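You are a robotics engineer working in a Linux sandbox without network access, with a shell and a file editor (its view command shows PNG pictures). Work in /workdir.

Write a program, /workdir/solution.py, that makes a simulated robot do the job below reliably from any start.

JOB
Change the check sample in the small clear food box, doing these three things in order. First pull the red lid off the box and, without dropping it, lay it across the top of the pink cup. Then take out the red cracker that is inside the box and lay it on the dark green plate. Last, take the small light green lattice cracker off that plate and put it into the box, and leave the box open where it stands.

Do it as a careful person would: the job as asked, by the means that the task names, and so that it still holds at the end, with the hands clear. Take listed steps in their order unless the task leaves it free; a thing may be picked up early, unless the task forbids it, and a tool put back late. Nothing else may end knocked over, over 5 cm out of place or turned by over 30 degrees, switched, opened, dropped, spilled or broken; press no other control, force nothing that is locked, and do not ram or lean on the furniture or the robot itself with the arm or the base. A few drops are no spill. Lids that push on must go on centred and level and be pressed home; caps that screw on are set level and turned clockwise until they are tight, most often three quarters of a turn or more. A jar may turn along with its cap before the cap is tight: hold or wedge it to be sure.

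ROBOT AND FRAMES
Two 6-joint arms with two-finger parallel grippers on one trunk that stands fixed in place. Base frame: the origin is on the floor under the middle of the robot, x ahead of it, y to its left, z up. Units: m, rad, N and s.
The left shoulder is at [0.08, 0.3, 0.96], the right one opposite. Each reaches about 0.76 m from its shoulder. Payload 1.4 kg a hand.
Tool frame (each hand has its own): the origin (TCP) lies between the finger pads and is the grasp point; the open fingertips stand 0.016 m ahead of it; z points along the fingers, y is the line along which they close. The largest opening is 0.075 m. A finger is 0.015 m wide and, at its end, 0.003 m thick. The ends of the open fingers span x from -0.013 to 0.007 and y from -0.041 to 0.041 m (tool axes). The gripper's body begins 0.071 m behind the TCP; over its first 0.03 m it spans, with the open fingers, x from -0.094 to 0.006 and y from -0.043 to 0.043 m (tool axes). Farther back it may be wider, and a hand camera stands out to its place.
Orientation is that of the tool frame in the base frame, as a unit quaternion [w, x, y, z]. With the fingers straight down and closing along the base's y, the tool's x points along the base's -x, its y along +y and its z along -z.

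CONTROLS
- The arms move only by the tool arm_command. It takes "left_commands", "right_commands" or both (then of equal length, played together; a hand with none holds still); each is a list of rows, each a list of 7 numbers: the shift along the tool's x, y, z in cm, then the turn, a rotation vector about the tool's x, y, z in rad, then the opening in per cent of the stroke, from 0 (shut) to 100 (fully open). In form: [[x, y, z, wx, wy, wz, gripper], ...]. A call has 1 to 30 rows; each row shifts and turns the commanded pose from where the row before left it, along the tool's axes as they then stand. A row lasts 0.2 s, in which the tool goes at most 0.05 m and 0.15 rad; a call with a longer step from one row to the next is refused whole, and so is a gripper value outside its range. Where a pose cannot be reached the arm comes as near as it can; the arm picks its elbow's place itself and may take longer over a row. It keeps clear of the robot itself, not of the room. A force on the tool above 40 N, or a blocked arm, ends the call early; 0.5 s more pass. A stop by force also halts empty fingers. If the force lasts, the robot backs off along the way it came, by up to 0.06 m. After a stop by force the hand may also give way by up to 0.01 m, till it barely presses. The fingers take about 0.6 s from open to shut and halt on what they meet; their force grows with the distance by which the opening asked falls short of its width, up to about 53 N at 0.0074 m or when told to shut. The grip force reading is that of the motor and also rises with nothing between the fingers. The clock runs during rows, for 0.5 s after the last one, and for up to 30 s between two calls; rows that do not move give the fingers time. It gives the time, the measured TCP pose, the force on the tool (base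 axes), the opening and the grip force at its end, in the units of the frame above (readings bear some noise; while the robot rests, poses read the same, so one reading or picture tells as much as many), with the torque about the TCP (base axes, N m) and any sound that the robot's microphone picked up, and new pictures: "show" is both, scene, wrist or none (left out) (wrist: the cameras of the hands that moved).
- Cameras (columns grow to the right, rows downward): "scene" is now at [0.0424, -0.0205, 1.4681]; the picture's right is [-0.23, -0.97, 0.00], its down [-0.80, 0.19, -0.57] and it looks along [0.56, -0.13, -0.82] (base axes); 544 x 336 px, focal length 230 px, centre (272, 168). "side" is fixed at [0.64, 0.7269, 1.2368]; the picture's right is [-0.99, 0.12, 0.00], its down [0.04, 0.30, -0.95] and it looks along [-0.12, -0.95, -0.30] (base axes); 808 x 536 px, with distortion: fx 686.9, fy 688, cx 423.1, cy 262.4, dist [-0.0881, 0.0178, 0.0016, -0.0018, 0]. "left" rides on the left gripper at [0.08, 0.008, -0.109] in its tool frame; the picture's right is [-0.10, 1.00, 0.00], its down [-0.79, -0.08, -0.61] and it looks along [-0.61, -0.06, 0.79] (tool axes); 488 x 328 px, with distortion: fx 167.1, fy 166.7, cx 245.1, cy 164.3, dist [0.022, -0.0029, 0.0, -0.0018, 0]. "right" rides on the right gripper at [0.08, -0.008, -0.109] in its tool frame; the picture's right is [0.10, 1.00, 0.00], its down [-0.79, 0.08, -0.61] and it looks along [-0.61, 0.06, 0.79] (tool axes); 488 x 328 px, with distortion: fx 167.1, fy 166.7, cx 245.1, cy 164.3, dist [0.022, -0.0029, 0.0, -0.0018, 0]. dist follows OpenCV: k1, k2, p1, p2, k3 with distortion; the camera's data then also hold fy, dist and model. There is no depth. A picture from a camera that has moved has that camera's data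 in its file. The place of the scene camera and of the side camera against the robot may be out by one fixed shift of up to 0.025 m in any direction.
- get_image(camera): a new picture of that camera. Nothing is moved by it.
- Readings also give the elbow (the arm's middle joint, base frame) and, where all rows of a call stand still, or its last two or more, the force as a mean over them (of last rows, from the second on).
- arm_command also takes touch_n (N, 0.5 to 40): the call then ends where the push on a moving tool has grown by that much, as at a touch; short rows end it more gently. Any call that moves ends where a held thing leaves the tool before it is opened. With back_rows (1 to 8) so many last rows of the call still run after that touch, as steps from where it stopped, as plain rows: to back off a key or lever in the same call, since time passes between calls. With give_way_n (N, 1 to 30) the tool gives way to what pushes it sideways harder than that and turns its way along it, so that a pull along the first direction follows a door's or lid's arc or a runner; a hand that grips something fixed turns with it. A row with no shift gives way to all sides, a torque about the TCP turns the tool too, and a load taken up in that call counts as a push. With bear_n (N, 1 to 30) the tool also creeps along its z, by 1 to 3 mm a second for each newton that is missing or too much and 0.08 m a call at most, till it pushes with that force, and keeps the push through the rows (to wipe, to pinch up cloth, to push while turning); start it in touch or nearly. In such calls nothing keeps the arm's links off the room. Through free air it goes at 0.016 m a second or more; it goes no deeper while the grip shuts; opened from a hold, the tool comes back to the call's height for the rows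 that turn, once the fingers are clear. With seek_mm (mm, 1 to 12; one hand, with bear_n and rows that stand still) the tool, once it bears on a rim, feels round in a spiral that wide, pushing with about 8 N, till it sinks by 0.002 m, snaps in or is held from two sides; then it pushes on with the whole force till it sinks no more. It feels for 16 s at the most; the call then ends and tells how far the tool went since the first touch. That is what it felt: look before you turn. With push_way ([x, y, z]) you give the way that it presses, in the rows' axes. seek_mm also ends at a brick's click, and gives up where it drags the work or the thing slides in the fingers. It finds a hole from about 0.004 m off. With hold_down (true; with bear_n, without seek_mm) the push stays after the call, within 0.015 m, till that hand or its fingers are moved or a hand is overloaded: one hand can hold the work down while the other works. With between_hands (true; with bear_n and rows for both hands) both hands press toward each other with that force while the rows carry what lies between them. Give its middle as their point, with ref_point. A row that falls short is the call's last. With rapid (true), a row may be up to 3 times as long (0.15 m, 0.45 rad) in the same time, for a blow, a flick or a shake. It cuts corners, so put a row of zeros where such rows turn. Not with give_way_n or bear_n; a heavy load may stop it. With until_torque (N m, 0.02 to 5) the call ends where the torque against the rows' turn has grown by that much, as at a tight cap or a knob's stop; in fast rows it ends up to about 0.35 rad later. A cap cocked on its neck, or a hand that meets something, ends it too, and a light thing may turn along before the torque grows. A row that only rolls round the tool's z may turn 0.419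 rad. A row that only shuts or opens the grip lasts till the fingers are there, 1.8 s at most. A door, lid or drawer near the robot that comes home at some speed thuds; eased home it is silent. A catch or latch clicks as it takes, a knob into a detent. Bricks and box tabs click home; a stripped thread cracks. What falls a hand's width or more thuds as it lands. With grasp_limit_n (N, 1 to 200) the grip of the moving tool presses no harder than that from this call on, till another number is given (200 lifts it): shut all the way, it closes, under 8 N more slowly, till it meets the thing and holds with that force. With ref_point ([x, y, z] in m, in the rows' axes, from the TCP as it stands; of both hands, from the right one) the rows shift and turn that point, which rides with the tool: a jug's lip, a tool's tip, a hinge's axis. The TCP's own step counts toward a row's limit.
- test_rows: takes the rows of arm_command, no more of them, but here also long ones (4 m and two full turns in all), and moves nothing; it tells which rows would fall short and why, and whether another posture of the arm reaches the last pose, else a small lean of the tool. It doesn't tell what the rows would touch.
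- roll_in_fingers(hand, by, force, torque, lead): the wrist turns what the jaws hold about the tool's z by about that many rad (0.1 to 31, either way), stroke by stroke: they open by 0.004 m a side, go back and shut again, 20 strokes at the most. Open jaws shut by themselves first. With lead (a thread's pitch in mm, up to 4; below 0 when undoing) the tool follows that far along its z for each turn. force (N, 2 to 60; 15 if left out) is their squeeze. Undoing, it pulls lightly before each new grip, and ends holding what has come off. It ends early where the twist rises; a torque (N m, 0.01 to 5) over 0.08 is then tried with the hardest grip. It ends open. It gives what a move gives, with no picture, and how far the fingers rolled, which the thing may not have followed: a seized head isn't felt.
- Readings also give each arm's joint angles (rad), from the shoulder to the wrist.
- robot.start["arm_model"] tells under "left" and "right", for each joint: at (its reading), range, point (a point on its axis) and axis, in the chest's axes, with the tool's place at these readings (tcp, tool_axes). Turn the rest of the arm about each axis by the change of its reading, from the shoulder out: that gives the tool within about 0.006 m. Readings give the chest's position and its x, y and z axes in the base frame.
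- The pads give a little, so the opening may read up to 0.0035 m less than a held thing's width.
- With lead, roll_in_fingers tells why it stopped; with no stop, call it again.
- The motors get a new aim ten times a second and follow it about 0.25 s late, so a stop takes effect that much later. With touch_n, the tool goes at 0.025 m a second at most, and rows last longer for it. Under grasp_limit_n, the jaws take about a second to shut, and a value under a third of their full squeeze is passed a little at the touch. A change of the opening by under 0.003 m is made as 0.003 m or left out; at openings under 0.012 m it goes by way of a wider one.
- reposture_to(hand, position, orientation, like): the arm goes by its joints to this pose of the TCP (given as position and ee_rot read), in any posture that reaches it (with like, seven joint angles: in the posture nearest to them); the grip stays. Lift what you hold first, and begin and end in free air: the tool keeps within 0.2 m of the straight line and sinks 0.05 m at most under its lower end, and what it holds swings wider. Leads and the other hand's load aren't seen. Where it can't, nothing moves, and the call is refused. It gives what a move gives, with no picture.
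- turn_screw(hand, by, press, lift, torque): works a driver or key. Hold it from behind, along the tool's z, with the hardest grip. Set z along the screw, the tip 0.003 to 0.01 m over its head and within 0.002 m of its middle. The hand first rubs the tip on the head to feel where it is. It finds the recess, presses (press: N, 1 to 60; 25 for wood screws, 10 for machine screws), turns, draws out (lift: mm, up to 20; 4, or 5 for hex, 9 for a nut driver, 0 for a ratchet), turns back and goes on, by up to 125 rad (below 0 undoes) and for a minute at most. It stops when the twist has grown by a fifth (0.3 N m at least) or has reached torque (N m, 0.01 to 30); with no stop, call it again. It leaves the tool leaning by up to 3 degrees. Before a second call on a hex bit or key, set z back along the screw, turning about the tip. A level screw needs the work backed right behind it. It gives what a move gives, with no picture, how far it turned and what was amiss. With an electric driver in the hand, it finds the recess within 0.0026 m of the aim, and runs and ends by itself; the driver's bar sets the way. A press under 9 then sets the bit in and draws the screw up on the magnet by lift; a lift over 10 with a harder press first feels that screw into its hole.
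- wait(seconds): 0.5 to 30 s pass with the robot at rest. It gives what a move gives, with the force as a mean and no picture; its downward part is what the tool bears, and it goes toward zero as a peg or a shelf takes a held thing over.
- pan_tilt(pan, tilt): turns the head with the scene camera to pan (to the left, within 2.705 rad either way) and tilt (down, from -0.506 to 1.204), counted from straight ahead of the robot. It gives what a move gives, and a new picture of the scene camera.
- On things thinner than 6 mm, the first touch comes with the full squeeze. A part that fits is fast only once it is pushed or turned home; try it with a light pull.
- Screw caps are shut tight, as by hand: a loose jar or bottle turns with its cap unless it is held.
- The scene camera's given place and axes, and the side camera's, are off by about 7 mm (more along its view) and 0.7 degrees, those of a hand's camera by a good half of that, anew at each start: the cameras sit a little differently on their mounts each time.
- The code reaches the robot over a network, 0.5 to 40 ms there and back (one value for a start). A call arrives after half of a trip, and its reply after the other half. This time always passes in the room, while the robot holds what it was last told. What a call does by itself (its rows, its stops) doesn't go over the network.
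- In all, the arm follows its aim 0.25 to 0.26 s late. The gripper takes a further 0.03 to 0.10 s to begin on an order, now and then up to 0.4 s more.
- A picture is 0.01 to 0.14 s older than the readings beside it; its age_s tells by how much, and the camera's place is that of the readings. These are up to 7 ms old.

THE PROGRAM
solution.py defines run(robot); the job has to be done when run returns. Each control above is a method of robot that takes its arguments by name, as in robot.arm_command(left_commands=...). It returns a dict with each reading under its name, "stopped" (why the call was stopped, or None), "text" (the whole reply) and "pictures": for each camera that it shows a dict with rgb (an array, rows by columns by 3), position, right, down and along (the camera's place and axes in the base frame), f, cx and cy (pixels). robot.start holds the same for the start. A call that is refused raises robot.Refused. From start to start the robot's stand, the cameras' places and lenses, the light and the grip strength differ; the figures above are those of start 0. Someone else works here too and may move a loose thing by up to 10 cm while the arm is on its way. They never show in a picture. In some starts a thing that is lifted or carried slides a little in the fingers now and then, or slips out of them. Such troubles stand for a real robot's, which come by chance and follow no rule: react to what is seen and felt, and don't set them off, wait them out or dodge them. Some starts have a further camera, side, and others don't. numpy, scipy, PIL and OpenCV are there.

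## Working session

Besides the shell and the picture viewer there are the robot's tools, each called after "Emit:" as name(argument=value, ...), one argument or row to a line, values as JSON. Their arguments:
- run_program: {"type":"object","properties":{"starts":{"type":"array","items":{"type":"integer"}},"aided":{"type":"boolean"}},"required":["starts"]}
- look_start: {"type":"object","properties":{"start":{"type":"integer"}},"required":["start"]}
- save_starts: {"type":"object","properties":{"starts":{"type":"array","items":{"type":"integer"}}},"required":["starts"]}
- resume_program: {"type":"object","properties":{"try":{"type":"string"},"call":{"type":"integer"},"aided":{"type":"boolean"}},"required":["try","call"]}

Start 0 reads:
time_s: 0.0
left_position: [0.3979, 0.3006, 0.8854]
left_ee_rot: [0.002, -0.001, 1.0, -0.005]
left_contact_force: [-0.7, -0.3, -1.8]
left_moment: [-0.01, -0.02, 0.04]
left_width: 0.0749
left_gripper_force: 0.0
left_joint angles: [-0.007, 0.466, 0.0, 1.625, 1.045, 1.56, -0.005]
left_elbow: [0.1991, 0.3009, 1.196]
right_position: [0.3976, -0.3028, 0.8846]
right_ee_rot: [0.002, 0.0, 1.0, -0.003]
right_contact_force: [-0.4, -0.2, 0.3]
right_moment: [-0.02, -0.03, 0.0]
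right_width: 0.0749
right_gripper_force: 0.1
right_joint angles: [-0.005, 0.466, 0.0, 1.628, 1.042, 1.576, -0.005]
right_elbow: [0.199, -0.3009, 1.196]
chest position: [0.0001, -0.0, 0.9599]
chest axes: [[1.0, 0.0, 0.0], [0.0, 1.0, 0.0], [0.0, 0.0, 1.0]]
head pan, tilt: [-0.227, 0.965]
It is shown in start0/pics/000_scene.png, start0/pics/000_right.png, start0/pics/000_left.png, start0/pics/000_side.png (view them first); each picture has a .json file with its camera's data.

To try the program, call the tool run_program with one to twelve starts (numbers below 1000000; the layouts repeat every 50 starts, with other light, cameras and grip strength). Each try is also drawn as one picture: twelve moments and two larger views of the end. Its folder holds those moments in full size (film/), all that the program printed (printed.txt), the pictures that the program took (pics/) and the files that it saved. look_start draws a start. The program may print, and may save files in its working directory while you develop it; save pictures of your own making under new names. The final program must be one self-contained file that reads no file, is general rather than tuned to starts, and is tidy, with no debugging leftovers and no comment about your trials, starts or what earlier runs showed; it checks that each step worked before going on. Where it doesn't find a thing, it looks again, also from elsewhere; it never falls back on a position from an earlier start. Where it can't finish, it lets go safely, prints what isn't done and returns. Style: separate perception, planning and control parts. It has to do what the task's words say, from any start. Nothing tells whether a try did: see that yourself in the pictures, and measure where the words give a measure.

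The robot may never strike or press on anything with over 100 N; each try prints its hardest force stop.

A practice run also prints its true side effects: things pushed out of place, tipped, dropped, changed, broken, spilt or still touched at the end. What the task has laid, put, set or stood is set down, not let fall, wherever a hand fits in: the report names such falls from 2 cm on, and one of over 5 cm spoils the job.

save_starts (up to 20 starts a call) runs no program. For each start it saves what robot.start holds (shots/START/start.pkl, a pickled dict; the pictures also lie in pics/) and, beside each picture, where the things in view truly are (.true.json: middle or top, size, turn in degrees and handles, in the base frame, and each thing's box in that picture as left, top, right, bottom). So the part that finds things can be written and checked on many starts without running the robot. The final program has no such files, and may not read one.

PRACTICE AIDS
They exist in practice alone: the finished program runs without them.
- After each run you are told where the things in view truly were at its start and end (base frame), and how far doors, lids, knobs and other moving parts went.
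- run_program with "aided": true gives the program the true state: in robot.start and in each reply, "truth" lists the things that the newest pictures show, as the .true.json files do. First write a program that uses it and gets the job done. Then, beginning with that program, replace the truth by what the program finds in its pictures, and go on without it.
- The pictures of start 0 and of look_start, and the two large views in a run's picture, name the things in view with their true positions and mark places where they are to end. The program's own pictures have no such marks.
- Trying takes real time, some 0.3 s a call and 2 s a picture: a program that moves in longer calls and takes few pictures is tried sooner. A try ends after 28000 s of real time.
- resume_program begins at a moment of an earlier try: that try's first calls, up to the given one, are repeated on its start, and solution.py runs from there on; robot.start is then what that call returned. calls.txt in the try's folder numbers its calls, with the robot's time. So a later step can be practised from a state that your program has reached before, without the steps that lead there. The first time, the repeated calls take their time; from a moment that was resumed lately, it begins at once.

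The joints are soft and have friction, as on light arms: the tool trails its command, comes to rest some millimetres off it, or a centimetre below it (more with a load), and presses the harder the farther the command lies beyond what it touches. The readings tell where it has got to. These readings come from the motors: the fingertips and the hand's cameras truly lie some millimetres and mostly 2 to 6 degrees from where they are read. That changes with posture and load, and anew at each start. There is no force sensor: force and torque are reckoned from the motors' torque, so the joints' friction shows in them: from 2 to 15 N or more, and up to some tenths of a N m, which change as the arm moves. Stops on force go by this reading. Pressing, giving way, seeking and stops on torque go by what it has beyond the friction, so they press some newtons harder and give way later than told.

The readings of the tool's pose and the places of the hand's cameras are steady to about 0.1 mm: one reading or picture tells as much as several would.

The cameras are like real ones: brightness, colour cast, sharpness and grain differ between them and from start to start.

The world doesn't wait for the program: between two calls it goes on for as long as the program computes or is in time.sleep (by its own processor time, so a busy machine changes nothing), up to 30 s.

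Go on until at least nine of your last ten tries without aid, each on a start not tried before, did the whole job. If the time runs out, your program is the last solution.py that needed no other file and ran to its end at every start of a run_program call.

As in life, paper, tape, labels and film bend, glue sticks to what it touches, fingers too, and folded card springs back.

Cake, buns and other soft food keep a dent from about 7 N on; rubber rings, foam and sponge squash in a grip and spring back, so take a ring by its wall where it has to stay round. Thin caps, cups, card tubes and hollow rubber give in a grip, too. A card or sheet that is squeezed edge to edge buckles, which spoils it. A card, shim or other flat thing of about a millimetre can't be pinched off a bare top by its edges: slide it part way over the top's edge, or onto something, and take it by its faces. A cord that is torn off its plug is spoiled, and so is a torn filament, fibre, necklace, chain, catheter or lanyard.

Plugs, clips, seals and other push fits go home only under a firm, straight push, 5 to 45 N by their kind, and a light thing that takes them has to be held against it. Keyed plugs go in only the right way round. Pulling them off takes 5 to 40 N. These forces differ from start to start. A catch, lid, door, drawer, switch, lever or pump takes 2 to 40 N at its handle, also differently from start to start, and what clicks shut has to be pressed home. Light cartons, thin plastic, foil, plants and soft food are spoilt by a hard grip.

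```bash
cd /workdir; ls -laR . | head -60; for f in start0/pics/*.json; do echo $f; cat $f; echo; done; nproc; python3 -V; python3 -c "import cv2, scipy, numpy; print(cv2.__version__, scipy.__version__, numpy.__version__)"
```

```text
.:
total 16
drwxr-xr-x  4 agent agent 4096 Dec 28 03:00 .
drwxr-xr-x 22 root  root  4096 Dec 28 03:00 ..
drwxr-xr-x  2 agent agent 4096 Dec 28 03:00 pics
drwxr-xr-x  3 agent agent 4096 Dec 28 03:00 start0

./pics:
total 8
drwxr-xr-x 2 agent agent 4096 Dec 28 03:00 .
drwxr-xr-x 4 agent agent 4096 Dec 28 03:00 ..

./start0:
total 12
drwxr-xr-x 3 agent agent 4096 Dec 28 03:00 .
drwxr-xr-x 4 agent agent 4096 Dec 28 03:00 ..
drwxr-xr-x 2 agent agent 4096 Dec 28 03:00 pics

./start0/pics:
total 1192
drwxr-xr-x 2 agent agent   4096 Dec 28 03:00 .
drwxr-xr-x 3 agent agent   4096 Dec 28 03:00 ..
-rw-r--r-- 1 agent agent    273 Jan  1  1970 000_left.json
-rw-r--r-- 1 agent agent 220027 Jan  1  1970 000_left.png
-rw-r--r-- 1 agent agent    274 Jan  1  1970 000_right.json
-rw-r--r-- 1 agent agent 212817 Jan  1  1970 000_right.png
-rw-r--r-- 1 agent agent    198 Jan  1  1970 000_scene.json
-rw-r--r-- 1 agent agent 272091 Jan  1  1970 000_scene.png
-rw-r--r-- 1 agent agent    275 Jan  1  1970 000_side.json
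-rw-r--r-- 1 agent agent 486488 Jan  1  1970 000_side.png
start0/pics/000_left.json
{"position": [0.3187, 0.3091, 0.9954], "right": [0.097, 0.9952, -0.0086], "down": [0.7838, -0.0711, 0.6169], "along": [0.6134, -0.0666, -0.787], "f": 167.1, "cx": 245.1, "cy": 164.3, "fy": 166.7, "dist": [0.022, -0.0029, 0.0, -0.0018, 0], "model": "radial", "age_s": 0.041}
start0/pics/000_right.json
{"position": [0.3177, -0.3104, 0.9942], "right": [-0.0958, 0.9954, -0.0041], "down": [0.7842, 0.0781, 0.6156], "along": [0.6131, 0.0557, -0.788], "f": 167.1, "cx": 245.1, "cy": 164.3, "fy": 166.7, "dist": [0.022, -0.0029, 0.0, -0.0018, 0], "model": "radial", "age_s": 0.033}
start0/pics/000_scene.json
{"position": [0.0424, -0.0205, 1.4681], "right": [-0.2257, -0.9742, 0.0], "down": [-0.8005, 0.1854, -0.57], "along": [0.5553, -0.1286, -0.8217], "f": 230.1, "cx": 272.0, "cy": 168.0, "age_s": 0.028}
start0/pics/000_side.json
{"position": [0.64, 0.7269, 1.2368], "right": [-0.9922, 0.1248, 0.0], "down": [0.0371, 0.2953, -0.9547], "along": [-0.1191, -0.9472, -0.2976], "f": 686.9, "cx": 423.1, "cy": 262.4, "fy": 688.0, "dist": [-0.0881, 0.0178, 0.0016, -0.0018, 0], "model": "radial", "age_s": 0.025}
2
Python 3.13.15
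4.12.0 1.16.1 2.3.5
```

View /workdir/start0/pics/000_scene.png

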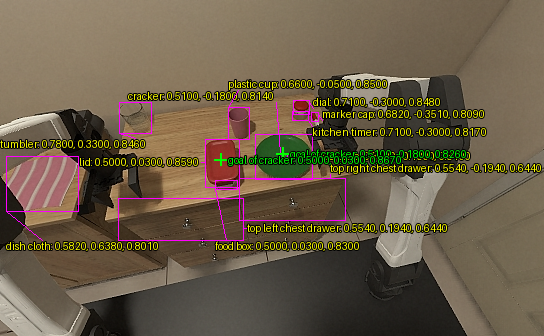

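View /workdir/start0/pics/000_right.png

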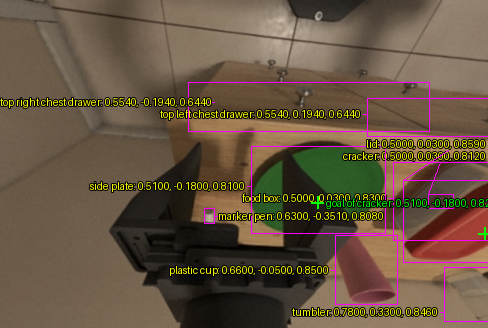

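View /workdir/start0/pics/000_left.png

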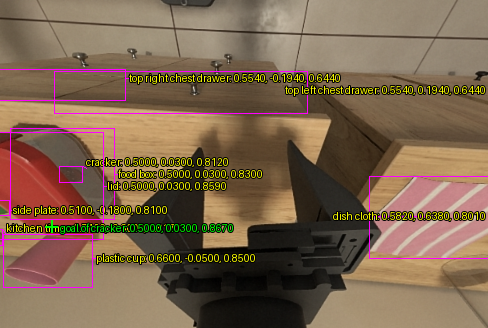

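View /workdir/start0/pics/000_side.png

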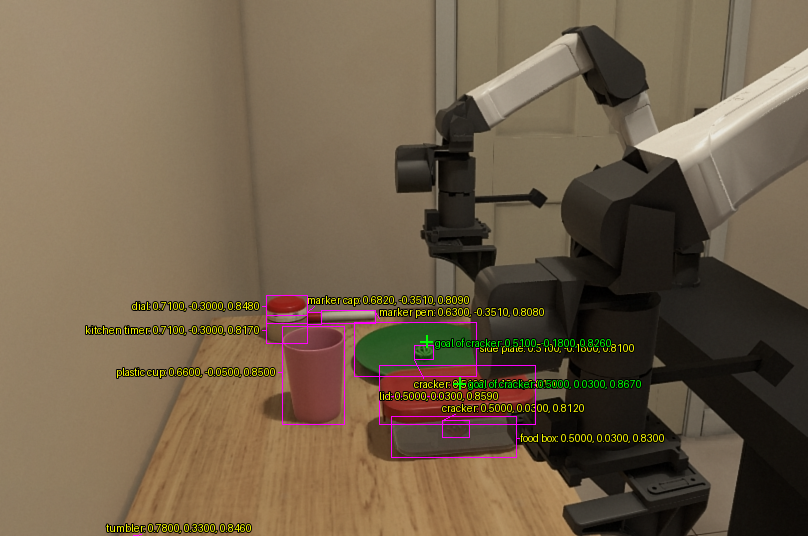

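Emit:
save_starts(
  starts=[0,1,2,3,4,5,6,7,8,9,10,11,12,13,14,15,16,17,18,19],
)

```text
shots/0: start.pkl, pics/000_scene.true.json, pics/000_right.true.json, pics/000_left.true.json, pics/000_side.true.json
shots/1: start.pkl, pics/000_scene.true.json, pics/000_right.true.json, pics/000_left.true.json, pics/000_side.true.json
shots/2: start.pkl, pics/000_scene.true.json, pics/000_right.true.json, pics/000_left.true.json, pics/000_side.true.json
shots/3: start.pkl, pics/000_scene.true.json, pics/000_right.true.json, pics/000_left.true.json, pics/000_side.true.json
shots/4: start.pkl, pics/000_scene.true.json, pics/000_right.true.json, pics/000_left.true.json, pics/000_side.true.json
shots/5: start.pkl, pics/000_scene.true.json, pics/000_right.true.json, pics/000_left.true.json, pics/000_side.true.json
shots/6: start.pkl, pics/000_scene.true.json, pics/000_right.true.json, pics/000_left.true.json, pics/000_side.true.json
shots/7: start.pkl, pics/000_scene.true.json, pics/000_right.true.json, pics/000_left.true.json, pics/000_side.true.json
shots/8: start.pkl, pics/000_scene.true.json, pics/000_right.true.json, pics/000_left.true.json, pics/000_side.true.json
shots/9: start.pkl, pics/000_scene.true.json, pics/000_right.true.json, pics/000_left.true.json, pics/000_side.true.json
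shots/10: start.pkl, pics/000_scene.true.json, pics/000_right.true.json, pics/000_left.true.json, pics/000_side.true.json
shots/11: start.pkl, pics/000_scene.true.json, pics/000_right.true.json, pics/000_left.true.json, pics/000_side.true.json
shots/12: start.pkl, pics/000_scene.true.json, pics/000_right.true.json, pics/000_left.true.json, pics/000_side.true.json
shots/13: start.pkl, pics/000_scene.true.json, pics/000_right.true.json, pics/000_left.true.json, pics/000_side.true.json
shots/14: start.pkl, pics/000_scene.true.json, pics/000_right.true.json, pics/000_left.true.json, pics/000_side.true.json
shots/15: start.pkl, pics/000_scene.true.json, pics/000_right.true.json, pics/000_left.true.json, pics/000_side.true.json
shots/16: start.pkl, pics/000_scene.true.json, pics/000_right.true.json, pics/000_left.true.json, pics/000_side.true.json
shots/17: start.pkl, pics/000_scene.true.json, pics/000_right.true.json, pics/000_left.true.json, pics/000_side.true.json
shots/18: start.pkl, pics/000_scene.true.json, pics/000_right.true.json, pics/000_left.true.json, pics/000_side.true.json
shots/19: start.pkl, pics/000_scene.true.json, pics/000_right.true.json, pics/000_left.true.json, pics/000_side.true.json
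```

Emit:
save_starts(
  starts=[20,21,22,23,24,25,26,27,28,29,30,31,32,33,34,35,36,37,38,39],
)

```text
shots/20: start.pkl, pics/000_scene.true.json, pics/000_right.true.json, pics/000_left.true.json, pics/000_side.true.json
shots/21: start.pkl, pics/000_scene.true.json, pics/000_right.true.json, pics/000_left.true.json, pics/000_side.true.json
shots/22: start.pkl, pics/000_scene.true.json, pics/000_right.true.json, pics/000_left.true.json, pics/000_side.true.json
shots/23: start.pkl, pics/000_scene.true.json, pics/000_right.true.json, pics/000_left.true.json, pics/000_side.true.json
shots/24: start.pkl, pics/000_scene.true.json, pics/000_right.true.json, pics/000_left.true.json, pics/000_side.true.json
shots/25: start.pkl, pics/000_scene.true.json, pics/000_right.true.json, pics/000_left.true.json, pics/000_side.true.json
shots/26: start.pkl, pics/000_scene.true.json, pics/000_right.true.json, pics/000_left.true.json, pics/000_side.true.json
shots/27: start.pkl, pics/000_scene.true.json, pics/000_right.true.json, pics/000_left.true.json, pics/000_side.true.json
shots/28: start.pkl, pics/000_scene.true.json, pics/000_right.true.json, pics/000_left.true.json, pics/000_side.true.json
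shots/29: start.pkl, pics/000_scene.true.json, pics/000_right.true.json, pics/000_left.true.json, pics/000_side.true.json
shots/30: start.pkl, pics/000_scene.true.json, pics/000_right.true.json, pics/000_left.true.json, pics/000_side.true.json
shots/31: start.pkl, pics/000_scene.true.json, pics/000_right.true.json, pics/000_left.true.json, pics/000_side.true.json
shots/32: start.pkl, pics/000_scene.true.json, pics/000_right.true.json, pics/000_left.true.json, pics/000_side.true.json
shots/33: start.pkl, pics/000_scene.true.json, pics/000_right.true.json, pics/000_left.true.json, pics/000_side.true.json
shots/34: start.pkl, pics/000_scene.true.json, pics/000_right.true.json, pics/000_left.true.json, pics/000_side.true.json
shots/35: start.pkl, pics/000_scene.true.json, pics/000_right.true.json, pics/000_left.true.json, pics/000_side.true.json
shots/36: start.pkl, pics/000_scene.true.json, pics/000_right.true.json, pics/000_left.true.json, pics/000_side.true.json
shots/37: start.pkl, pics/000_scene.true.json, pics/000_right.true.json, pics/000_left.true.json, pics/000_side.true.json
shots/38: start.pkl, pics/000_scene.true.json, pics/000_right.true.json, pics/000_left.true.json, pics/000_side.true.json
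shots/39: start.pkl, pics/000_scene.true.json, pics/000_right.true.json, pics/000_left.true.json, pics/000_side.true.json
```

```bash
cd /workdir; ls shots/0 shots/0/pics; cat shots/0/pics/000_scene.true.json; echo; python3 -c "
import pickle
d=pickle.load(open('shots/0/start.pkl','rb'))
for k,v in d.items():
    if k=='pictures':
        for c,p in v.items(): print(c,{a:(b if a!='rgb' else b.shape) for a,b in p.items()})
    else: print(k,repr(v))
"
```

```text
shots/0:
pics
start.pkl

shots/0/pics:
000_left.json
000_left.png
000_left.true.json
000_right.json
000_right.png
000_right.true.json
000_scene.json
000_scene.png
000_scene.true.json
000_side.json
000_side.png
000_side.true.json
{"time_s": 0.0, "things": [{"name": "food box", "centre": [0.5, 0.03, 0.83], "size": [0.162, 0.09, 0.061], "yaw": 0.0, "tilt": 0, "foot_top_z": [0.8, 0.861], "box": [215, 180, 237, 189]}, {"name": "cracker", "centre": [0.5, 0.03, 0.812], "size": [0.031, 0.031, 0.016], "yaw": -90.0, "tilt": 0, "foot_top_z": [0.804, 0.82]}, {"name": "side plate", "centre": [0.51, -0.18, 0.81], "size": [0.2, 0.197, 0.02], "yaw": -90.0, "tilt": 0, "foot_top_z": [0.8, 0.82], "box": [255, 134, 312, 179]}, {"name": "cracker", "centre": [0.51, -0.18, 0.814], "size": [0.028, 0.028, 0.016], "yaw": -90.0, "tilt": 0, "foot_top_z": [0.806, 0.823], "box": [280, 153, 287, 159]}, {"name": "marker pen", "centre": [0.63, -0.351, 0.808], "size": [0.017, 0.017, 0.12], "yaw": -90.0, "tilt": 90, "foot_top_z": [0.798, 0.819]}, {"name": "lid", "centre": [0.5, 0.03, 0.859], "size": [0.17, 0.098, 0.017], "yaw": 0.0, "tilt": 0, "foot_top_z": [0.851, 0.868], "box": [205, 139, 239, 187]}, {"name": "marker cap", "centre": [0.682, -0.351, 0.809], "size": [0.018, 0.018, 0.046], "yaw": -90.0, "tilt": 90, "foot_top_z": [0.797, 0.82], "box":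 [311, 112, 318, 121]}, {"name": "top left chest drawer", "centre": [0.554, 0.194, 0.644], "handles": [[0.383, 0.194, 0.671]], "moves": "slides", "axis": [-1.0, 0.0, 0.0], "now": 0.0, "shut_open": [0.0, 0.343], "box": [118, 198, 243, 240]}, {"name": "top right chest drawer", "centre": [0.554, -0.194, 0.644], "handles": [[0.383, -0.194, 0.671]], "moves": "slides", "axis": [-1.0, 0.0, 0.0], "now": 0.0, "shut_open": [0.0, 0.343], "box": [239, 178, 345, 220]}, {"name": "dial", "centre": [0.71, -0.3, 0.848], "moves": "turns", "axis": [0.0, 0.0, -1.0], "pivot": [0.71, -0.3, 0.839], "now": 0.0, "shut_open": [0.0, 355.0], "box": [293, 100, 309, 114]}, {"name": "kitchen timer", "centre": [0.71, -0.3, 0.817], "size": [0.062, 0.062, 0.034], "yaw": -90.0, "tilt": 0, "foot_top_z": [0.8, 0.834], "box": [292, 111, 308, 120]}, {"name": "plastic cup", "centre": [0.66, -0.05, 0.85], "size": [0.074, 0.072, 0.1], "yaw": -90.0, "tilt": 0, "foot_top_z": [0.8, 0.9], "box": [228, 107, 249, 139]}, {"name": "tumbler", "centre": [0.78, 0.33, 0.846], "size": [0.08, 0.078, 0.092], "yaw": -90.0, "tilt": 0, "foot_top_z": [0.8, 0.892], "box": [119, 102, 151, 133]}, {"name": "dish cloth", "centre": [0.582, 0.638, 0.801], "corners": [[0.686, 0.74, 0.802], [0.478, 0.747, 0.801], [0.472, 0.54, 0.801], [0.681, 0.533, 0.801]], "top_z": 0.802, "own_corners": [[0.478, 0.747, 0.801], [0.472, 0.54, 0.801], [0.681, 0.533, 0.801], [0.686, 0.74, 0.802]], "lies_open": 1.0, "box": [6, 156, 78, 211]}]}
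stopped None
text 'time_s: 0.0\nleft_position: [0.3979, 0.3006, 0.8854]\nleft_ee_rot: [0.002, -0.001, 1.0, -0.005]\nleft_contact_force: [-0.7, -0.3, -1.8]\nleft_moment: [-0.01, -0.02, 0.04]\nleft_width: 0.0749\nleft_gripper_force: 0.0\nleft_joint angles: [-0.007, 0.466, 0.0, 1.625, 1.045, 1.56, -0.005]\nleft_elbow: [0.1991, 0.3009, 1.196]\nright_position: [0.3976, -0.3028, 0.8846]\nright_ee_rot: [0.002, 0.0, 1.0, -0.003]\nright_contact_force: [-0.4, -0.2, 0.3]\nright_moment: [-0.02, -0.03, 0.0]\nright_width: 0.0749\nright_gripper_force: 0.1\nright_joint angles: [-0.005, 0.466, 0.0, 1.628, 1.042, 1.576, -0.005]\nright_elbow: [0.199, -0.3009, 1.196]\nchest position: [0.0001, -0.0, 0.9599]\nchest axes: [[1.0, 0.0, 0.0], [0.0, 1.0, 0.0], [0.0, 0.0, 1.0]]\nhead pan, tilt: [-0.227, 0.965]'
time_s 0.0
left_position [0.3979, 0.3006, 0.8854]
left_ee_rot [0.002, -0.001, 1.0, -0.005]
left_contact_force [-0.7, -0.3, -1.8]
left_moment [-0.01, -0.02, 0.04]
left_width 0.0749
left_gripper_force 0.0
left_joint angles [-0.007, 0.466, 0.0, 1.625, 1.045, 1.56, -0.005]
left_elbow [0.1991, 0.3009, 1.196]
right_position [0.3976, -0.3028, 0.8846]
right_ee_rot [0.002, 0.0, 1.0, -0.003]
right_contact_force [-0.4, -0.2, 0.3]
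right_moment [-0.02, -0.03, 0.0]
right_width 0.0749
right_gripper_force 0.1
right_joint angles [-0.005, 0.466, 0.0, 1.628, 1.042, 1.576, -0.005]
right_elbow [0.199, -0.3009, 1.196]
chest position [0.0001, -0.0, 0.9599]
chest axes [[1.0, 0.0, 0.0], [0.0, 1.0, 0.0], [0.0, 0.0, 1.0]]
head pan, tilt [-0.227, 0.965]
scene {'position': array([ 0.0424, -0.0205,  1.4681]), 'right': array([-0.2257, -0.9742,  0.    ]), 'down': array([-0.8005,  0.1854, -0.57  ]), 'along': array([ 0.5553, -0.1286, -0.8217]), 'f': 230.1, 'cx': 272.0, 'cy': 168.0, 'age_s': 0.028, 'rgb': (336, 544, 3)}
right {'position': array([ 0.3177, -0.3104,  0.9942]), 'right': array([-0.0958,  0.9954, -0.0041]), 'down': array([0.7842, 0.0781, 0.6156]), 'along': array([ 0.6131,  0.0557, -0.788 ]), 'f': 167.1, 'cx': 245.1, 'cy': 164.3, 'fy': 166.7, 'dist': array([ 0.022 , -0.0029,  0.    , -0.0018,  0.    ]), 'model': 'radial', 'age_s': 0.033, 'rgb': (328, 488, 3)}
left {'position': array([0.3187, 0.3091, 0.9954]), 'right': array([ 0.097 ,  0.9952, -0.0086]), 'down': array([ 0.7838, -0.0711,  0.6169]), 'along': array([ 0.6134, -0.0666, -0.787 ]), 'f': 167.1, 'cx': 245.1, 'cy': 164.3, 'fy': 166.7, 'dist': array([ 0.022 , -0.0029,  0.    , -0.0018,  0.    ]), 'model': 'radial', 'age_s': 0.041, 'rgb': (328, 488, 3)}
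side {'position': array([0.64  , 0.7269, 1.2368]), 'right': array([-0.9922,  0.1248,  0.    ]), 'down': array([ 0.0371,  0.2953, -0.9547]), 'along': array([-0.1191, -0.9472, -0.2976]), 'f': 686.9, 'cx': 423.1, 'cy': 262.4, 'fy': 688.0, 'dist': array([-0.0881,  0.0178,  0.0016, -0.0018,  0.    ]), 'model': 'radial', 'age_s': 0.025, 'rgb': (536, 808, 3)}
arm_model {'left': {'at': [-0.00628, 0.46635, 0.0, 1.62543, 1.0458, 1.55998, -0.00506], 'range': [[-2.58309, 3.01942], [-1.53589, 2.05949], [0.0, 0.0], [0.03491, 3.05433], [-1.53589, 1.53589], [0.03491, 3.10669], [-2.05949, 2.05949]], 'point': [[0.06, 0.3, -0.0409], [0.08, 0.3001, 0.0], [0.08, 0.3001, 0.0], [0.1987, 0.3009, 0.2358], [0.441, 0.3024, 0.1659], [0.4808, 0.3027, 0.0921], [0.4415, 0.302, 0.0566]], 'axis': [[0.0, 0.0, -1.0], [-0.0063, 1.0, 0.0], [0.0, 0.0, 0.0], [-0.0063, 1.0, 0.0], [-0.0063, 1.0, 0.0], [1.0, 0.0063, 0.004], [-0.0041, 0.0108, 0.9999]], 'slides': [False, False, False, False, False, False, False], 'tcp': [0.398, 0.3006, -0.0746], 'tool_axes': [[-1.0, -0.0012, -0.0041], [-0.0012, 0.9999, -0.0108], [0.0041, -0.0108, -0.9999]]}, 'right': {'at': [-0.00524, 0.46618, 0.0, 1.62892, 1.04266, 1.57603, -0.00436], 'range': [[-2.58309, 3.01942], [-1.53589, 2.05949], [0.0, 0.0], [0.03491, 3.05433], [-1.53589, 1.53589], [0.03491, 3.10669], [-2.05949, 2.05949]], 'point': [[0.06, -0.3, -0.0409], [0.08, -0.3001, 0.0], [0.08, -0.3001, 0.0], [0.1987, -0.3007, 0.2358], [0.4408, -0.3019, 0.1651], [0.4806, -0.3022, 0.0912], [0.4412, -0.3021, 0.0558]], 'axis': [[0.0, 0.0, 1.0], [0.0051, 1.0, 0.0], [0.0, 0.0, 0.0], [0.0051, 1.0, 0.0], [0.0051, 1.0, 0.0], [-1.0, 0.0051, -0.0037], [0.0037, -0.0052, -1.0]], 'slides': [False, False, False, False, False, False, False], 'tcp': [0.3977, -0.3028, -0.0754], 'tool_axes': [[-1.0, 0.0008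, -0.0037], [0.0008, 1.0, -0.0052], [0.0037, -0.0052, -1.0]]}}
```

Emit:
save_starts(
  starts=[40,41,42,43,44,45,46,47,48,49,50,51,52,53,54,55,56,57,58,59],
)

```text
shots/40: start.pkl, pics/000_scene.true.json, pics/000_right.true.json, pics/000_left.true.json, pics/000_side.true.json
shots/41: start.pkl, pics/000_scene.true.json, pics/000_right.true.json, pics/000_left.true.json, pics/000_side.true.json
shots/42: start.pkl, pics/000_scene.true.json, pics/000_right.true.json, pics/000_left.true.json, pics/000_side.true.json
shots/43: start.pkl, pics/000_scene.true.json, pics/000_right.true.json, pics/000_left.true.json, pics/000_side.true.json
shots/44: start.pkl, pics/000_scene.true.json, pics/000_right.true.json, pics/000_left.true.json, pics/000_side.true.json
shots/45: start.pkl, pics/000_scene.true.json, pics/000_right.true.json, pics/000_left.true.json, pics/000_side.true.json
shots/46: start.pkl, pics/000_scene.true.json, pics/000_right.true.json, pics/000_left.true.json, pics/000_side.true.json
shots/47: start.pkl, pics/000_scene.true.json, pics/000_right.true.json, pics/000_left.true.json, pics/000_side.true.json
shots/48: start.pkl, pics/000_scene.true.json, pics/000_right.true.json, pics/000_left.true.json, pics/000_side.true.json
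shots/49: start.pkl, pics/000_scene.true.json, pics/000_right.true.json, pics/000_left.true.json, pics/000_side.true.json
shots/50: start.pkl, pics/000_scene.true.json, pics/000_right.true.json, pics/000_left.true.json, pics/000_side.true.json
shots/51: start.pkl, pics/000_scene.true.json, pics/000_right.true.json, pics/000_left.true.json, pics/000_side.true.json
shots/52: start.pkl, pics/000_scene.true.json, pics/000_right.true.json, pics/000_left.true.json, pics/000_side.true.json
shots/53: start.pkl, pics/000_scene.true.json, pics/000_right.true.json, pics/000_left.true.json, pics/000_side.true.json
shots/54: start.pkl, pics/000_scene.true.json, pics/000_right.true.json, pics/000_left.true.json, pics/000_side.true.json
shots/55: start.pkl, pics/000_scene.true.json, pics/000_right.true.json, pics/000_left.true.json, pics/000_side.true.json
shots/56: start.pkl, pics/000_scene.true.json, pics/000_right.true.json, pics/000_left.true.json, pics/000_side.true.json
shots/57: start.pkl, pics/000_scene.true.json, pics/000_right.true.json, pics/000_left.true.json, pics/000_side.true.json
shots/58: start.pkl, pics/000_scene.true.json, pics/000_right.true.json, pics/000_left.true.json, pics/000_side.true.json
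shots/59: start.pkl, pics/000_scene.true.json, pics/000_right.true.json, pics/000_left.true.json, pics/000_side.true.json
```

```bash
cd /workdir; mkdir -p tools view; cat > tools/tab.py <<'E'
import json,glob,pickle,os
for s in range(60):
    T={}
    cr=set()
    for f in glob.glob(f'shots/{s}/pics/*.true.json'):
        for t in json.load(open(f))['things']:
            k=t['name']
            if k=='cracker': k+=str(t['centre'])
            T[k]=t
    d=pickle.load(open(f'shots/{s}/start.pkl','rb'))
    print(s, list(d['pictures']), d['head pan, tilt'], d['left_position'], d['right_position'], d['chest position'])
    for k,t in T.items():
        if k.startswith(('food','lid','crack','side pl','plastic cup')):
            print('    ',t['name'],t['centre'],t.get('size'),t.get('yaw'),t.get('foot_top_z'))
    print('     other:',[ (k,t['centre'][:2]) for k,t in T.items() if not k.startswith(('food','lid','crack','side pl','plastic cup'))])
E
python3 tools/tab.py > view/tab.txt; head -100 view/tab.txt
```

```text
0 ['scene', 'right', 'left', 'side'] [-0.227, 0.965] [0.3979, 0.3006, 0.8854] [0.3976, -0.3028, 0.8846] [0.0001, -0.0, 0.9599]
     food box [0.5, 0.03, 0.83] [0.162, 0.09, 0.061] 0.0 [0.8, 0.861]
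     cracker [0.5, 0.03, 0.812] [0.031, 0.031, 0.016] -90.0 [0.804, 0.82]
     side plate [0.51, -0.18, 0.81] [0.2, 0.197, 0.02] -90.0 [0.8, 0.82]
     cracker [0.51, -0.18, 0.814] [0.028, 0.028, 0.016] -90.0 [0.806, 0.823]
     lid [0.5, 0.03, 0.859] [0.17, 0.098, 0.017] 0.0 [0.851, 0.868]
     plastic cup [0.66, -0.05, 0.85] [0.074, 0.072, 0.1] -90.0 [0.8, 0.9]
     other: [('marker pen', [0.63, -0.351]), ('marker cap', [0.682, -0.351]), ('top left chest drawer', [0.554, 0.194]), ('top right chest drawer', [0.554, -0.194]), ('dial', [0.71, -0.3]), ('kitchen timer', [0.71, -0.3]), ('tumbler', [0.78, 0.33]), ('dish cloth', [0.582, 0.638])]
1 ['scene', 'right', 'left', 'side'] [-0.187, 1.147] [0.3972, 0.2982, 0.8855] [0.3973, -0.2979, 0.8843] [0.0001, 0.0, 0.9601]
     food box [0.45, 0.13, 0.83] [0.162, 0.09, 0.061] 0.0 [0.8, 0.861]
     cracker [0.45, 0.13, 0.812] [0.031, 0.031, 0.016] -90.0 [0.804, 0.82]
     side plate [0.46, -0.08, 0.81] [0.2, 0.197, 0.02] -90.0 [0.8, 0.82]
     cracker [0.46, -0.08, 0.814] [0.028, 0.028, 0.016] -90.0 [0.806, 0.823]
     lid [0.45, 0.13, 0.859] [0.17, 0.098, 0.017] 0.0 [0.851, 0.868]
     plastic cup [0.61, 0.05, 0.85] [0.074, 0.072, 0.1] -90.0 [0.8, 0.9]
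     other: [('marker pen', [0.58, -0.251]), ('marker cap', [0.632, -0.251]), ('top left chest drawer', [0.504, 0.294]), ('dial', [0.66, -0.2]), ('kitchen timer', [0.66, -0.2]), ('top right chest drawer', [0.504, -0.094]), ('tumbler', [0.73, 0.43])]
2 ['scene', 'right', 'left', 'side'] [-0.093, 0.946] [0.399, 0.3007, 0.8858] [0.3996, -0.2997, 0.8845] [0.0002, -0.0, 0.9599]
     food box [0.5, 0.08, 0.83] [0.162, 0.09, 0.061] 0.0 [0.8, 0.861]
     cracker [0.5, 0.08, 0.812] [0.031, 0.031, 0.016] -90.0 [0.804, 0.82]
     side plate [0.51, -0.13, 0.81] [0.2, 0.197, 0.02] -90.0 [0.8, 0.82]
     cracker [0.51, -0.13, 0.814] [0.028, 0.028, 0.016] -90.0 [0.806, 0.823]
     lid [0.5, 0.08, 0.859] [0.17, 0.098, 0.017] 0.0 [0.851, 0.868]
     plastic cup [0.66, 0.0, 0.85] [0.074, 0.072, 0.1] -90.0 [0.8, 0.9]
     other: [('marker pen', [0.63, -0.301]), ('marker cap', [0.682, -0.301]), ('top left chest drawer', [0.554, 0.244]), ('dial', [0.71, -0.25]), ('kitchen timer', [0.71, -0.25]), ('top right chest drawer', [0.554, -0.144]), ('tumbler', [0.78, 0.38]), ('dish cloth', [0.582, 0.688])]
3 ['scene', 'right', 'left', 'side'] [0.258, 1.152] [0.3976, 0.2978, 0.8847] [0.3978, -0.3012, 0.8843] [-0.0, -0.0, 0.9601]
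     food box [0.4, 0.08, 0.83] [0.162, 0.09, 0.061] 0.0 [0.8, 0.861]
     cracker [0.4, 0.08, 0.812] [0.031, 0.031, 0.016] -90.0 [0.804, 0.82]
     side plate [0.41, -0.13, 0.81] [0.2, 0.197, 0.02] -90.0 [0.8, 0.82]
     cracker [0.41, -0.13, 0.814] [0.028, 0.028, 0.016] -90.0 [0.806, 0.823]
     lid [0.4, 0.08, 0.859] [0.17, 0.098, 0.017] 0.0 [0.851, 0.868]
     plastic cup [0.56, 0.0, 0.85] [0.074, 0.072, 0.1] -90.0 [0.8, 0.9]
     other: [('marker pen', [0.53, -0.301]), ('marker cap', [0.582, -0.301]), ('dial', [0.61, -0.25]), ('kitchen timer', [0.61, -0.25]), ('top left chest drawer', [0.454, 0.244]), ('top right chest drawer', [0.454, -0.144]), ('tumbler', [0.68, 0.38]), ('dish cloth', [0.482, 0.688])]
4 ['scene', 'right', 'left', 'side'] [-0.264, 0.867] [0.3973, 0.3, 0.8854] [0.3992, -0.3024, 0.8844] [0.0, 0.0001, 0.9599]
     food box [0.45, 0.03, 0.83] [0.162, 0.09, 0.061] 0.0 [0.8, 0.861]
     cracker [0.45, 0.03, 0.812] [0.031, 0.031, 0.016] -90.0 [0.804, 0.82]
     side plate [0.46, -0.18, 0.81] [0.2, 0.197, 0.02] -90.0 [0.8, 0.82]
     cracker [0.46, -0.18, 0.814] [0.028, 0.028, 0.016] -90.0 [0.806, 0.823]
     lid [0.45, 0.03, 0.859] [0.17, 0.098, 0.017] 0.0 [0.851, 0.868]
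     plastic cup [0.61, -0.05, 0.85] [0.074, 0.072, 0.1] -90.0 [0.8, 0.9]
     other: [('marker pen', [0.58, -0.351]), ('marker cap', [0.632, -0.351]), ('dial', [0.66, -0.3]), ('kitchen timer', [0.66, -0.3]), ('top right chest drawer', [0.504, -0.194]), ('top left chest drawer', [0.504, 0.194]), ('tumbler', [0.73, 0.33]), ('dish cloth', [0.532, 0.638])]
5 ['scene', 'right', 'left', 'side'] [0.286, 0.88] [0.3983, 0.2977, 0.8849] [0.3987, -0.2999, 0.8842] [-0.0001, 0.0002, 0.96]
     food box [0.45, 0.08, 0.83] [0.162, 0.09, 0.061] 0.0 [0.8, 0.861]
     cracker [0.45, 0.08, 0.812] [0.031, 0.031, 0.016] -90.0 [0.804, 0.82]
     side plate [0.46, -0.13, 0.81] [0.2, 0.197, 0.02] -90.0 [0.8, 0.82]
     cracker [0.46, -0.13, 0.814] [0.028, 0.028, 0.016] -90.0 [0.806, 0.823]
     lid [0.45, 0.08, 0.859] [0.17, 0.098, 0.017] 0.0 [0.851, 0.868]
     plastic cup [0.61, 0.0, 0.85] [0.074, 0.072, 0.1] -90.0 [0.8, 0.9]
     other: [('marker pen', [0.58, -0.301]), ('marker cap', [0.632, -0.301]), ('dial', [0.66, -0.25]), ('top left chest drawer', [0.504, 0.244]), ('kitchen timer', [0.66, -0.25]), ('top right chest drawer', [0.504, -0.144]), ('tumbler', [0.73, 0.38]), ('dish cloth', [0.532, 0.688])]
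6 ['scene', 'right', 'left', 'side'] [-0.051, 1.061] [0.3975, 0.2999, 0.885] [0.3978, -0.2995, 0.884] [-0.0001, -0.0001, 0.96]
     food box [0.5, 0.03, 0.83] [0.162, 0.09, 0.061] 0.0 [0.8, 0.861]
     cracker [0.5, 0.03, 0.812] [0.031, 0.031, 0.016] -90.0 [0.804, 0.82]
     side plate [0.51, -0.18, 0.81] [0.2, 0.197, 0.02] -90.0 [0.8, 0.82]
     cracker [0.51, -0.18, 0.814] [0.028, 0.028, 0.016] -90.0 [0.806, 0.823]
     lid [0.5, 0.03, 0.859] [0.17, 0.098, 0.017] 0.0 [0.851, 0.868]
     plastic cup [0.66, -0.05, 0.85] [0.074, 0.072, 0.1] -90.0 [0.8, 0.9]
     other: [('marker pen', [0.63, -0.351]), ('marker cap', [0.682, -0.351]), ('top right chest drawer', [0.554, -0.194]), ('top left chest drawer', [0.554, 0.194]), ('dial', [0.71, -0.3]), ('kitchen timer', [0.71, -0.3]), ('tumbler', [0.78, 0.33]), ('dish cloth', [0.582, 0.638])]
7 ['scene', 'right', 'left', 'side'] [-0.082, 0.794] [0.3978, 0.2977, 0.8848] [0.3957, -0.3029, 0.8842] [0.0001, -0.0, 0.9601]
     food box [0.45, 0.13, 0.83] [0.162, 0.09, 0.061] 0.0 [0.8, 0.861]
     cracker [0.45, 0.13, 0.812] [0.031, 0.031, 0.016] -90.0 [0.804, 0.82]
     side plate [0.46, -0.08, 0.81] [0.2, 0.197, 0.02] -90.0 [0.8, 0.82]
     cracker [0.46, -0.08, 0.814] [0.028, 0.028, 0.016] -90.0 [0.806, 0.823]
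     lid [0.45, 0.13, 0.859] [0.17, 0.098, 0.017] 0.0 [0.851, 0.868]
     plastic cup [0.61, 0.05, 0.85] [0.074, 0.072, 0.1] -90.0 [0.8, 0.9]
     other: [('marker pen', [0.58, -0.251]), ('marker cap', [0.632, -0.251]), ('top left chest drawer', [0.504, 0.294]), ('dial', [0.66, -0.2]), ('kitchen timer', [0.66, -0.2]), ('top right chest drawer', [0.504, -0.094]), ('tumbler', [0.73, 0.43])]
8 ['scene', 'right', 'left', 'side'] [0.279, 1.121] [0.3978, 0.3032, 0.8857] [0.3973, -0.3006, 0.8845] [-0.0001, -0.0001, 0.9601]
     food box [0.5, 0.08, 0.83] [0.162, 0.09, 0.061] 0.0 [0.8, 0.861]
     cracker [0.5, 0.08, 0.812] [0.031, 0.031, 0.016] -90.0 [0.804, 0.82]
     side plate [0.51, -0.13, 0.81] [0.2, 0.197, 0.02] -90.0 [0.8, 0.82]
     cracker [0.51, -0.13, 0.814] [0.028, 0.028, 0.016] -90.0 [0.806, 0.823]
     lid [0.5, 0.08, 0.859] [0.17, 0.098, 0.017] 0.0 [0.851, 0.868]
     plastic cup [0.66, 0.0, 0.85] [0.074, 0.072, 0.1] -90.0 [0.8, 0.9]
     other: [('marker pen', [0.63, -0.301]), ('top left chest drawer', [0.554, 0.244]), ('marker cap', [0.682, -0.301]), ('dial', [0.71, -0.25]), ('kitchen timer', [0.71, -0.25]), ('top right chest drawer', [0.554, -0.144]), ('tumbler', [0.78, 0.38]), ('dish cloth', [0.582, 0.688])]
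9 ['scene', 'right', 'left', 'side'] [0.052, 1.194] [0.3979, 0.2978, 0.8849] [0.3934, -0.2994, 0.8843] [0.0, -0.0002, 0.96]
     food box [0.4, 0.08, 0.83] [0.162, 0.09, 0.061] 0.0 [0.8, 0.861]
     cracker [0.4, 0.08, 0.812] [0.031, 0.031, 0.016] -90.0 [0.804, 0.82]
     side plate [0.41, -0.13, 0.81] [0.2, 0.197, 0.02] -90.0 [0.8, 0.82]
     cracker [0.41, -0.13, 0.814] [0.028, 0.028, 0.016] -90.0 [0.806, 0.823]
     lid [0.4, 0.08, 0.859] [0.17, 0.098, 0.017] 0.0 [0.851, 0.868]
     plastic cup [0.56, 0.0, 0.85] [0.074, 0.072, 0.1] -90.0 [0.8, 0.9]
     other: [('marker pen', [0.53, -0.301]), ('marker cap', [0.582, -0.301]), ('dial', [0.61, -0.25]), ('kitchen timer', [0.61, -0.25]), ('top left chest drawer', [0.454, 0.244]), ('top right chest drawer', [0.454, -0.144]), ('tumbler', [0.68, 0.38]), ('dish cloth', [0.482, 0.688])]
10 ['scene', 'right', 'left', 'side'] [-0.133, 1.182] [0.3989, 0.3004, 0.8859] [0.3981, -0.2998, 0.8844] [0.0001, -0.0, 0.96]
     food box [0.45, 0.03, 0.83] [0.162, 0.09, 0.061] 0.0 [0.8, 0.861]
     cracker [0.45, 0.03, 0.812] [0.031, 0.031, 0.016] -90.0 [0.804, 0.82]
     side plate [0.46, -0.18, 0.81] [0.2, 0.197, 0.02] -90.0 [0.8, 0.82]
     cracker [0.46, -0.18, 0.814] [0.028, 0.028, 0.016] -90.0 [0.806, 0.823]
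     lid [0.45, 0.03, 0.859] [0.17, 0.098, 0.017] 0.0 [0.851, 0.868]
     plastic cup [0.61, -0.05, 0.85] [0.074, 0.072, 0.1] -90.0 [0.8, 0.9]
     other: [('marker pen', [0.58, -0.351]), ('marker cap', [0.632, -0.351]), ('dial', [0.66, -0.3]), ('kitchen timer', [0.66, -0.3]), ('top right chest drawer', [0.504, -0.194]), ('top left chest drawer', [0.504, 0.194]), ('tumbler', [0.73, 0.33]), ('dish cloth', [0.532, 0.638])]
11 ['scene', 'right', 'left', 'side'] [0.099, 1.164] [0.3989, 0.3, 0.885] [0.3976, -0.2998, 0.8844] [-0.0, 0.0, 0.9599]
     food box [0.45, 0.08, 0.83] [0.162, 0.09, 0.061] 0.0 [0.8, 0.861]
     cracker [0.45, 0.08, 0.812] [0.031, 0.031, 0.016] -90.0 [0.804, 0.82]
     side plate [0.46, -0.13, 0.81] [0.2, 0.197, 0.02] -90.0 [0.8, 0.82]
     cracker [0.46, -0.13, 0.814] [0.028, 0.028, 0.016] -90.0 [0.806, 0.823]
     lid [0.45, 0.08, 0.859] [0.17, 0.098, 0.017] 0.0 [0.851, 0.868]
     plastic cup [0.61, 0.0, 0.85] [0.074, 0.072, 0.1] -90.0 [0.8, 0.9]
     other: [('marker pen', [0.58, -0.301]), ('marker cap', [0.632, -0.301]), ('dial', [0.66, -0.25]), ('top left chest drawer', [0.504, 0.244]), ('kitchen timer', [0.66, -0.25]), ('top right chest drawer', [0.504, -0.144]), ('tumbler', [0.73, 0.38]), ('dish cloth', [0.532, 0.688])]
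12 ['scene', 'right', 'left', 'side'] [-0.469, 0.852] [0.3973, 0.2987, 0.8851] [0.3937, -0.3, 0.8847] [-0.0002, -0.0, 0.96]
     food box [0.5, 0.03, 0.83] [0.162, 0.09, 0.061] 0.0 [0.8, 0.861]
     cracker [0.5, 0.03, 0.812] [0.031, 0.031, 0.016] -90.0 [0.804, 0.82]
     side plate [0.51, -0.18, 0.81] [0.2, 0.197, 0.02] -90.0 [0.8, 0.82]
```

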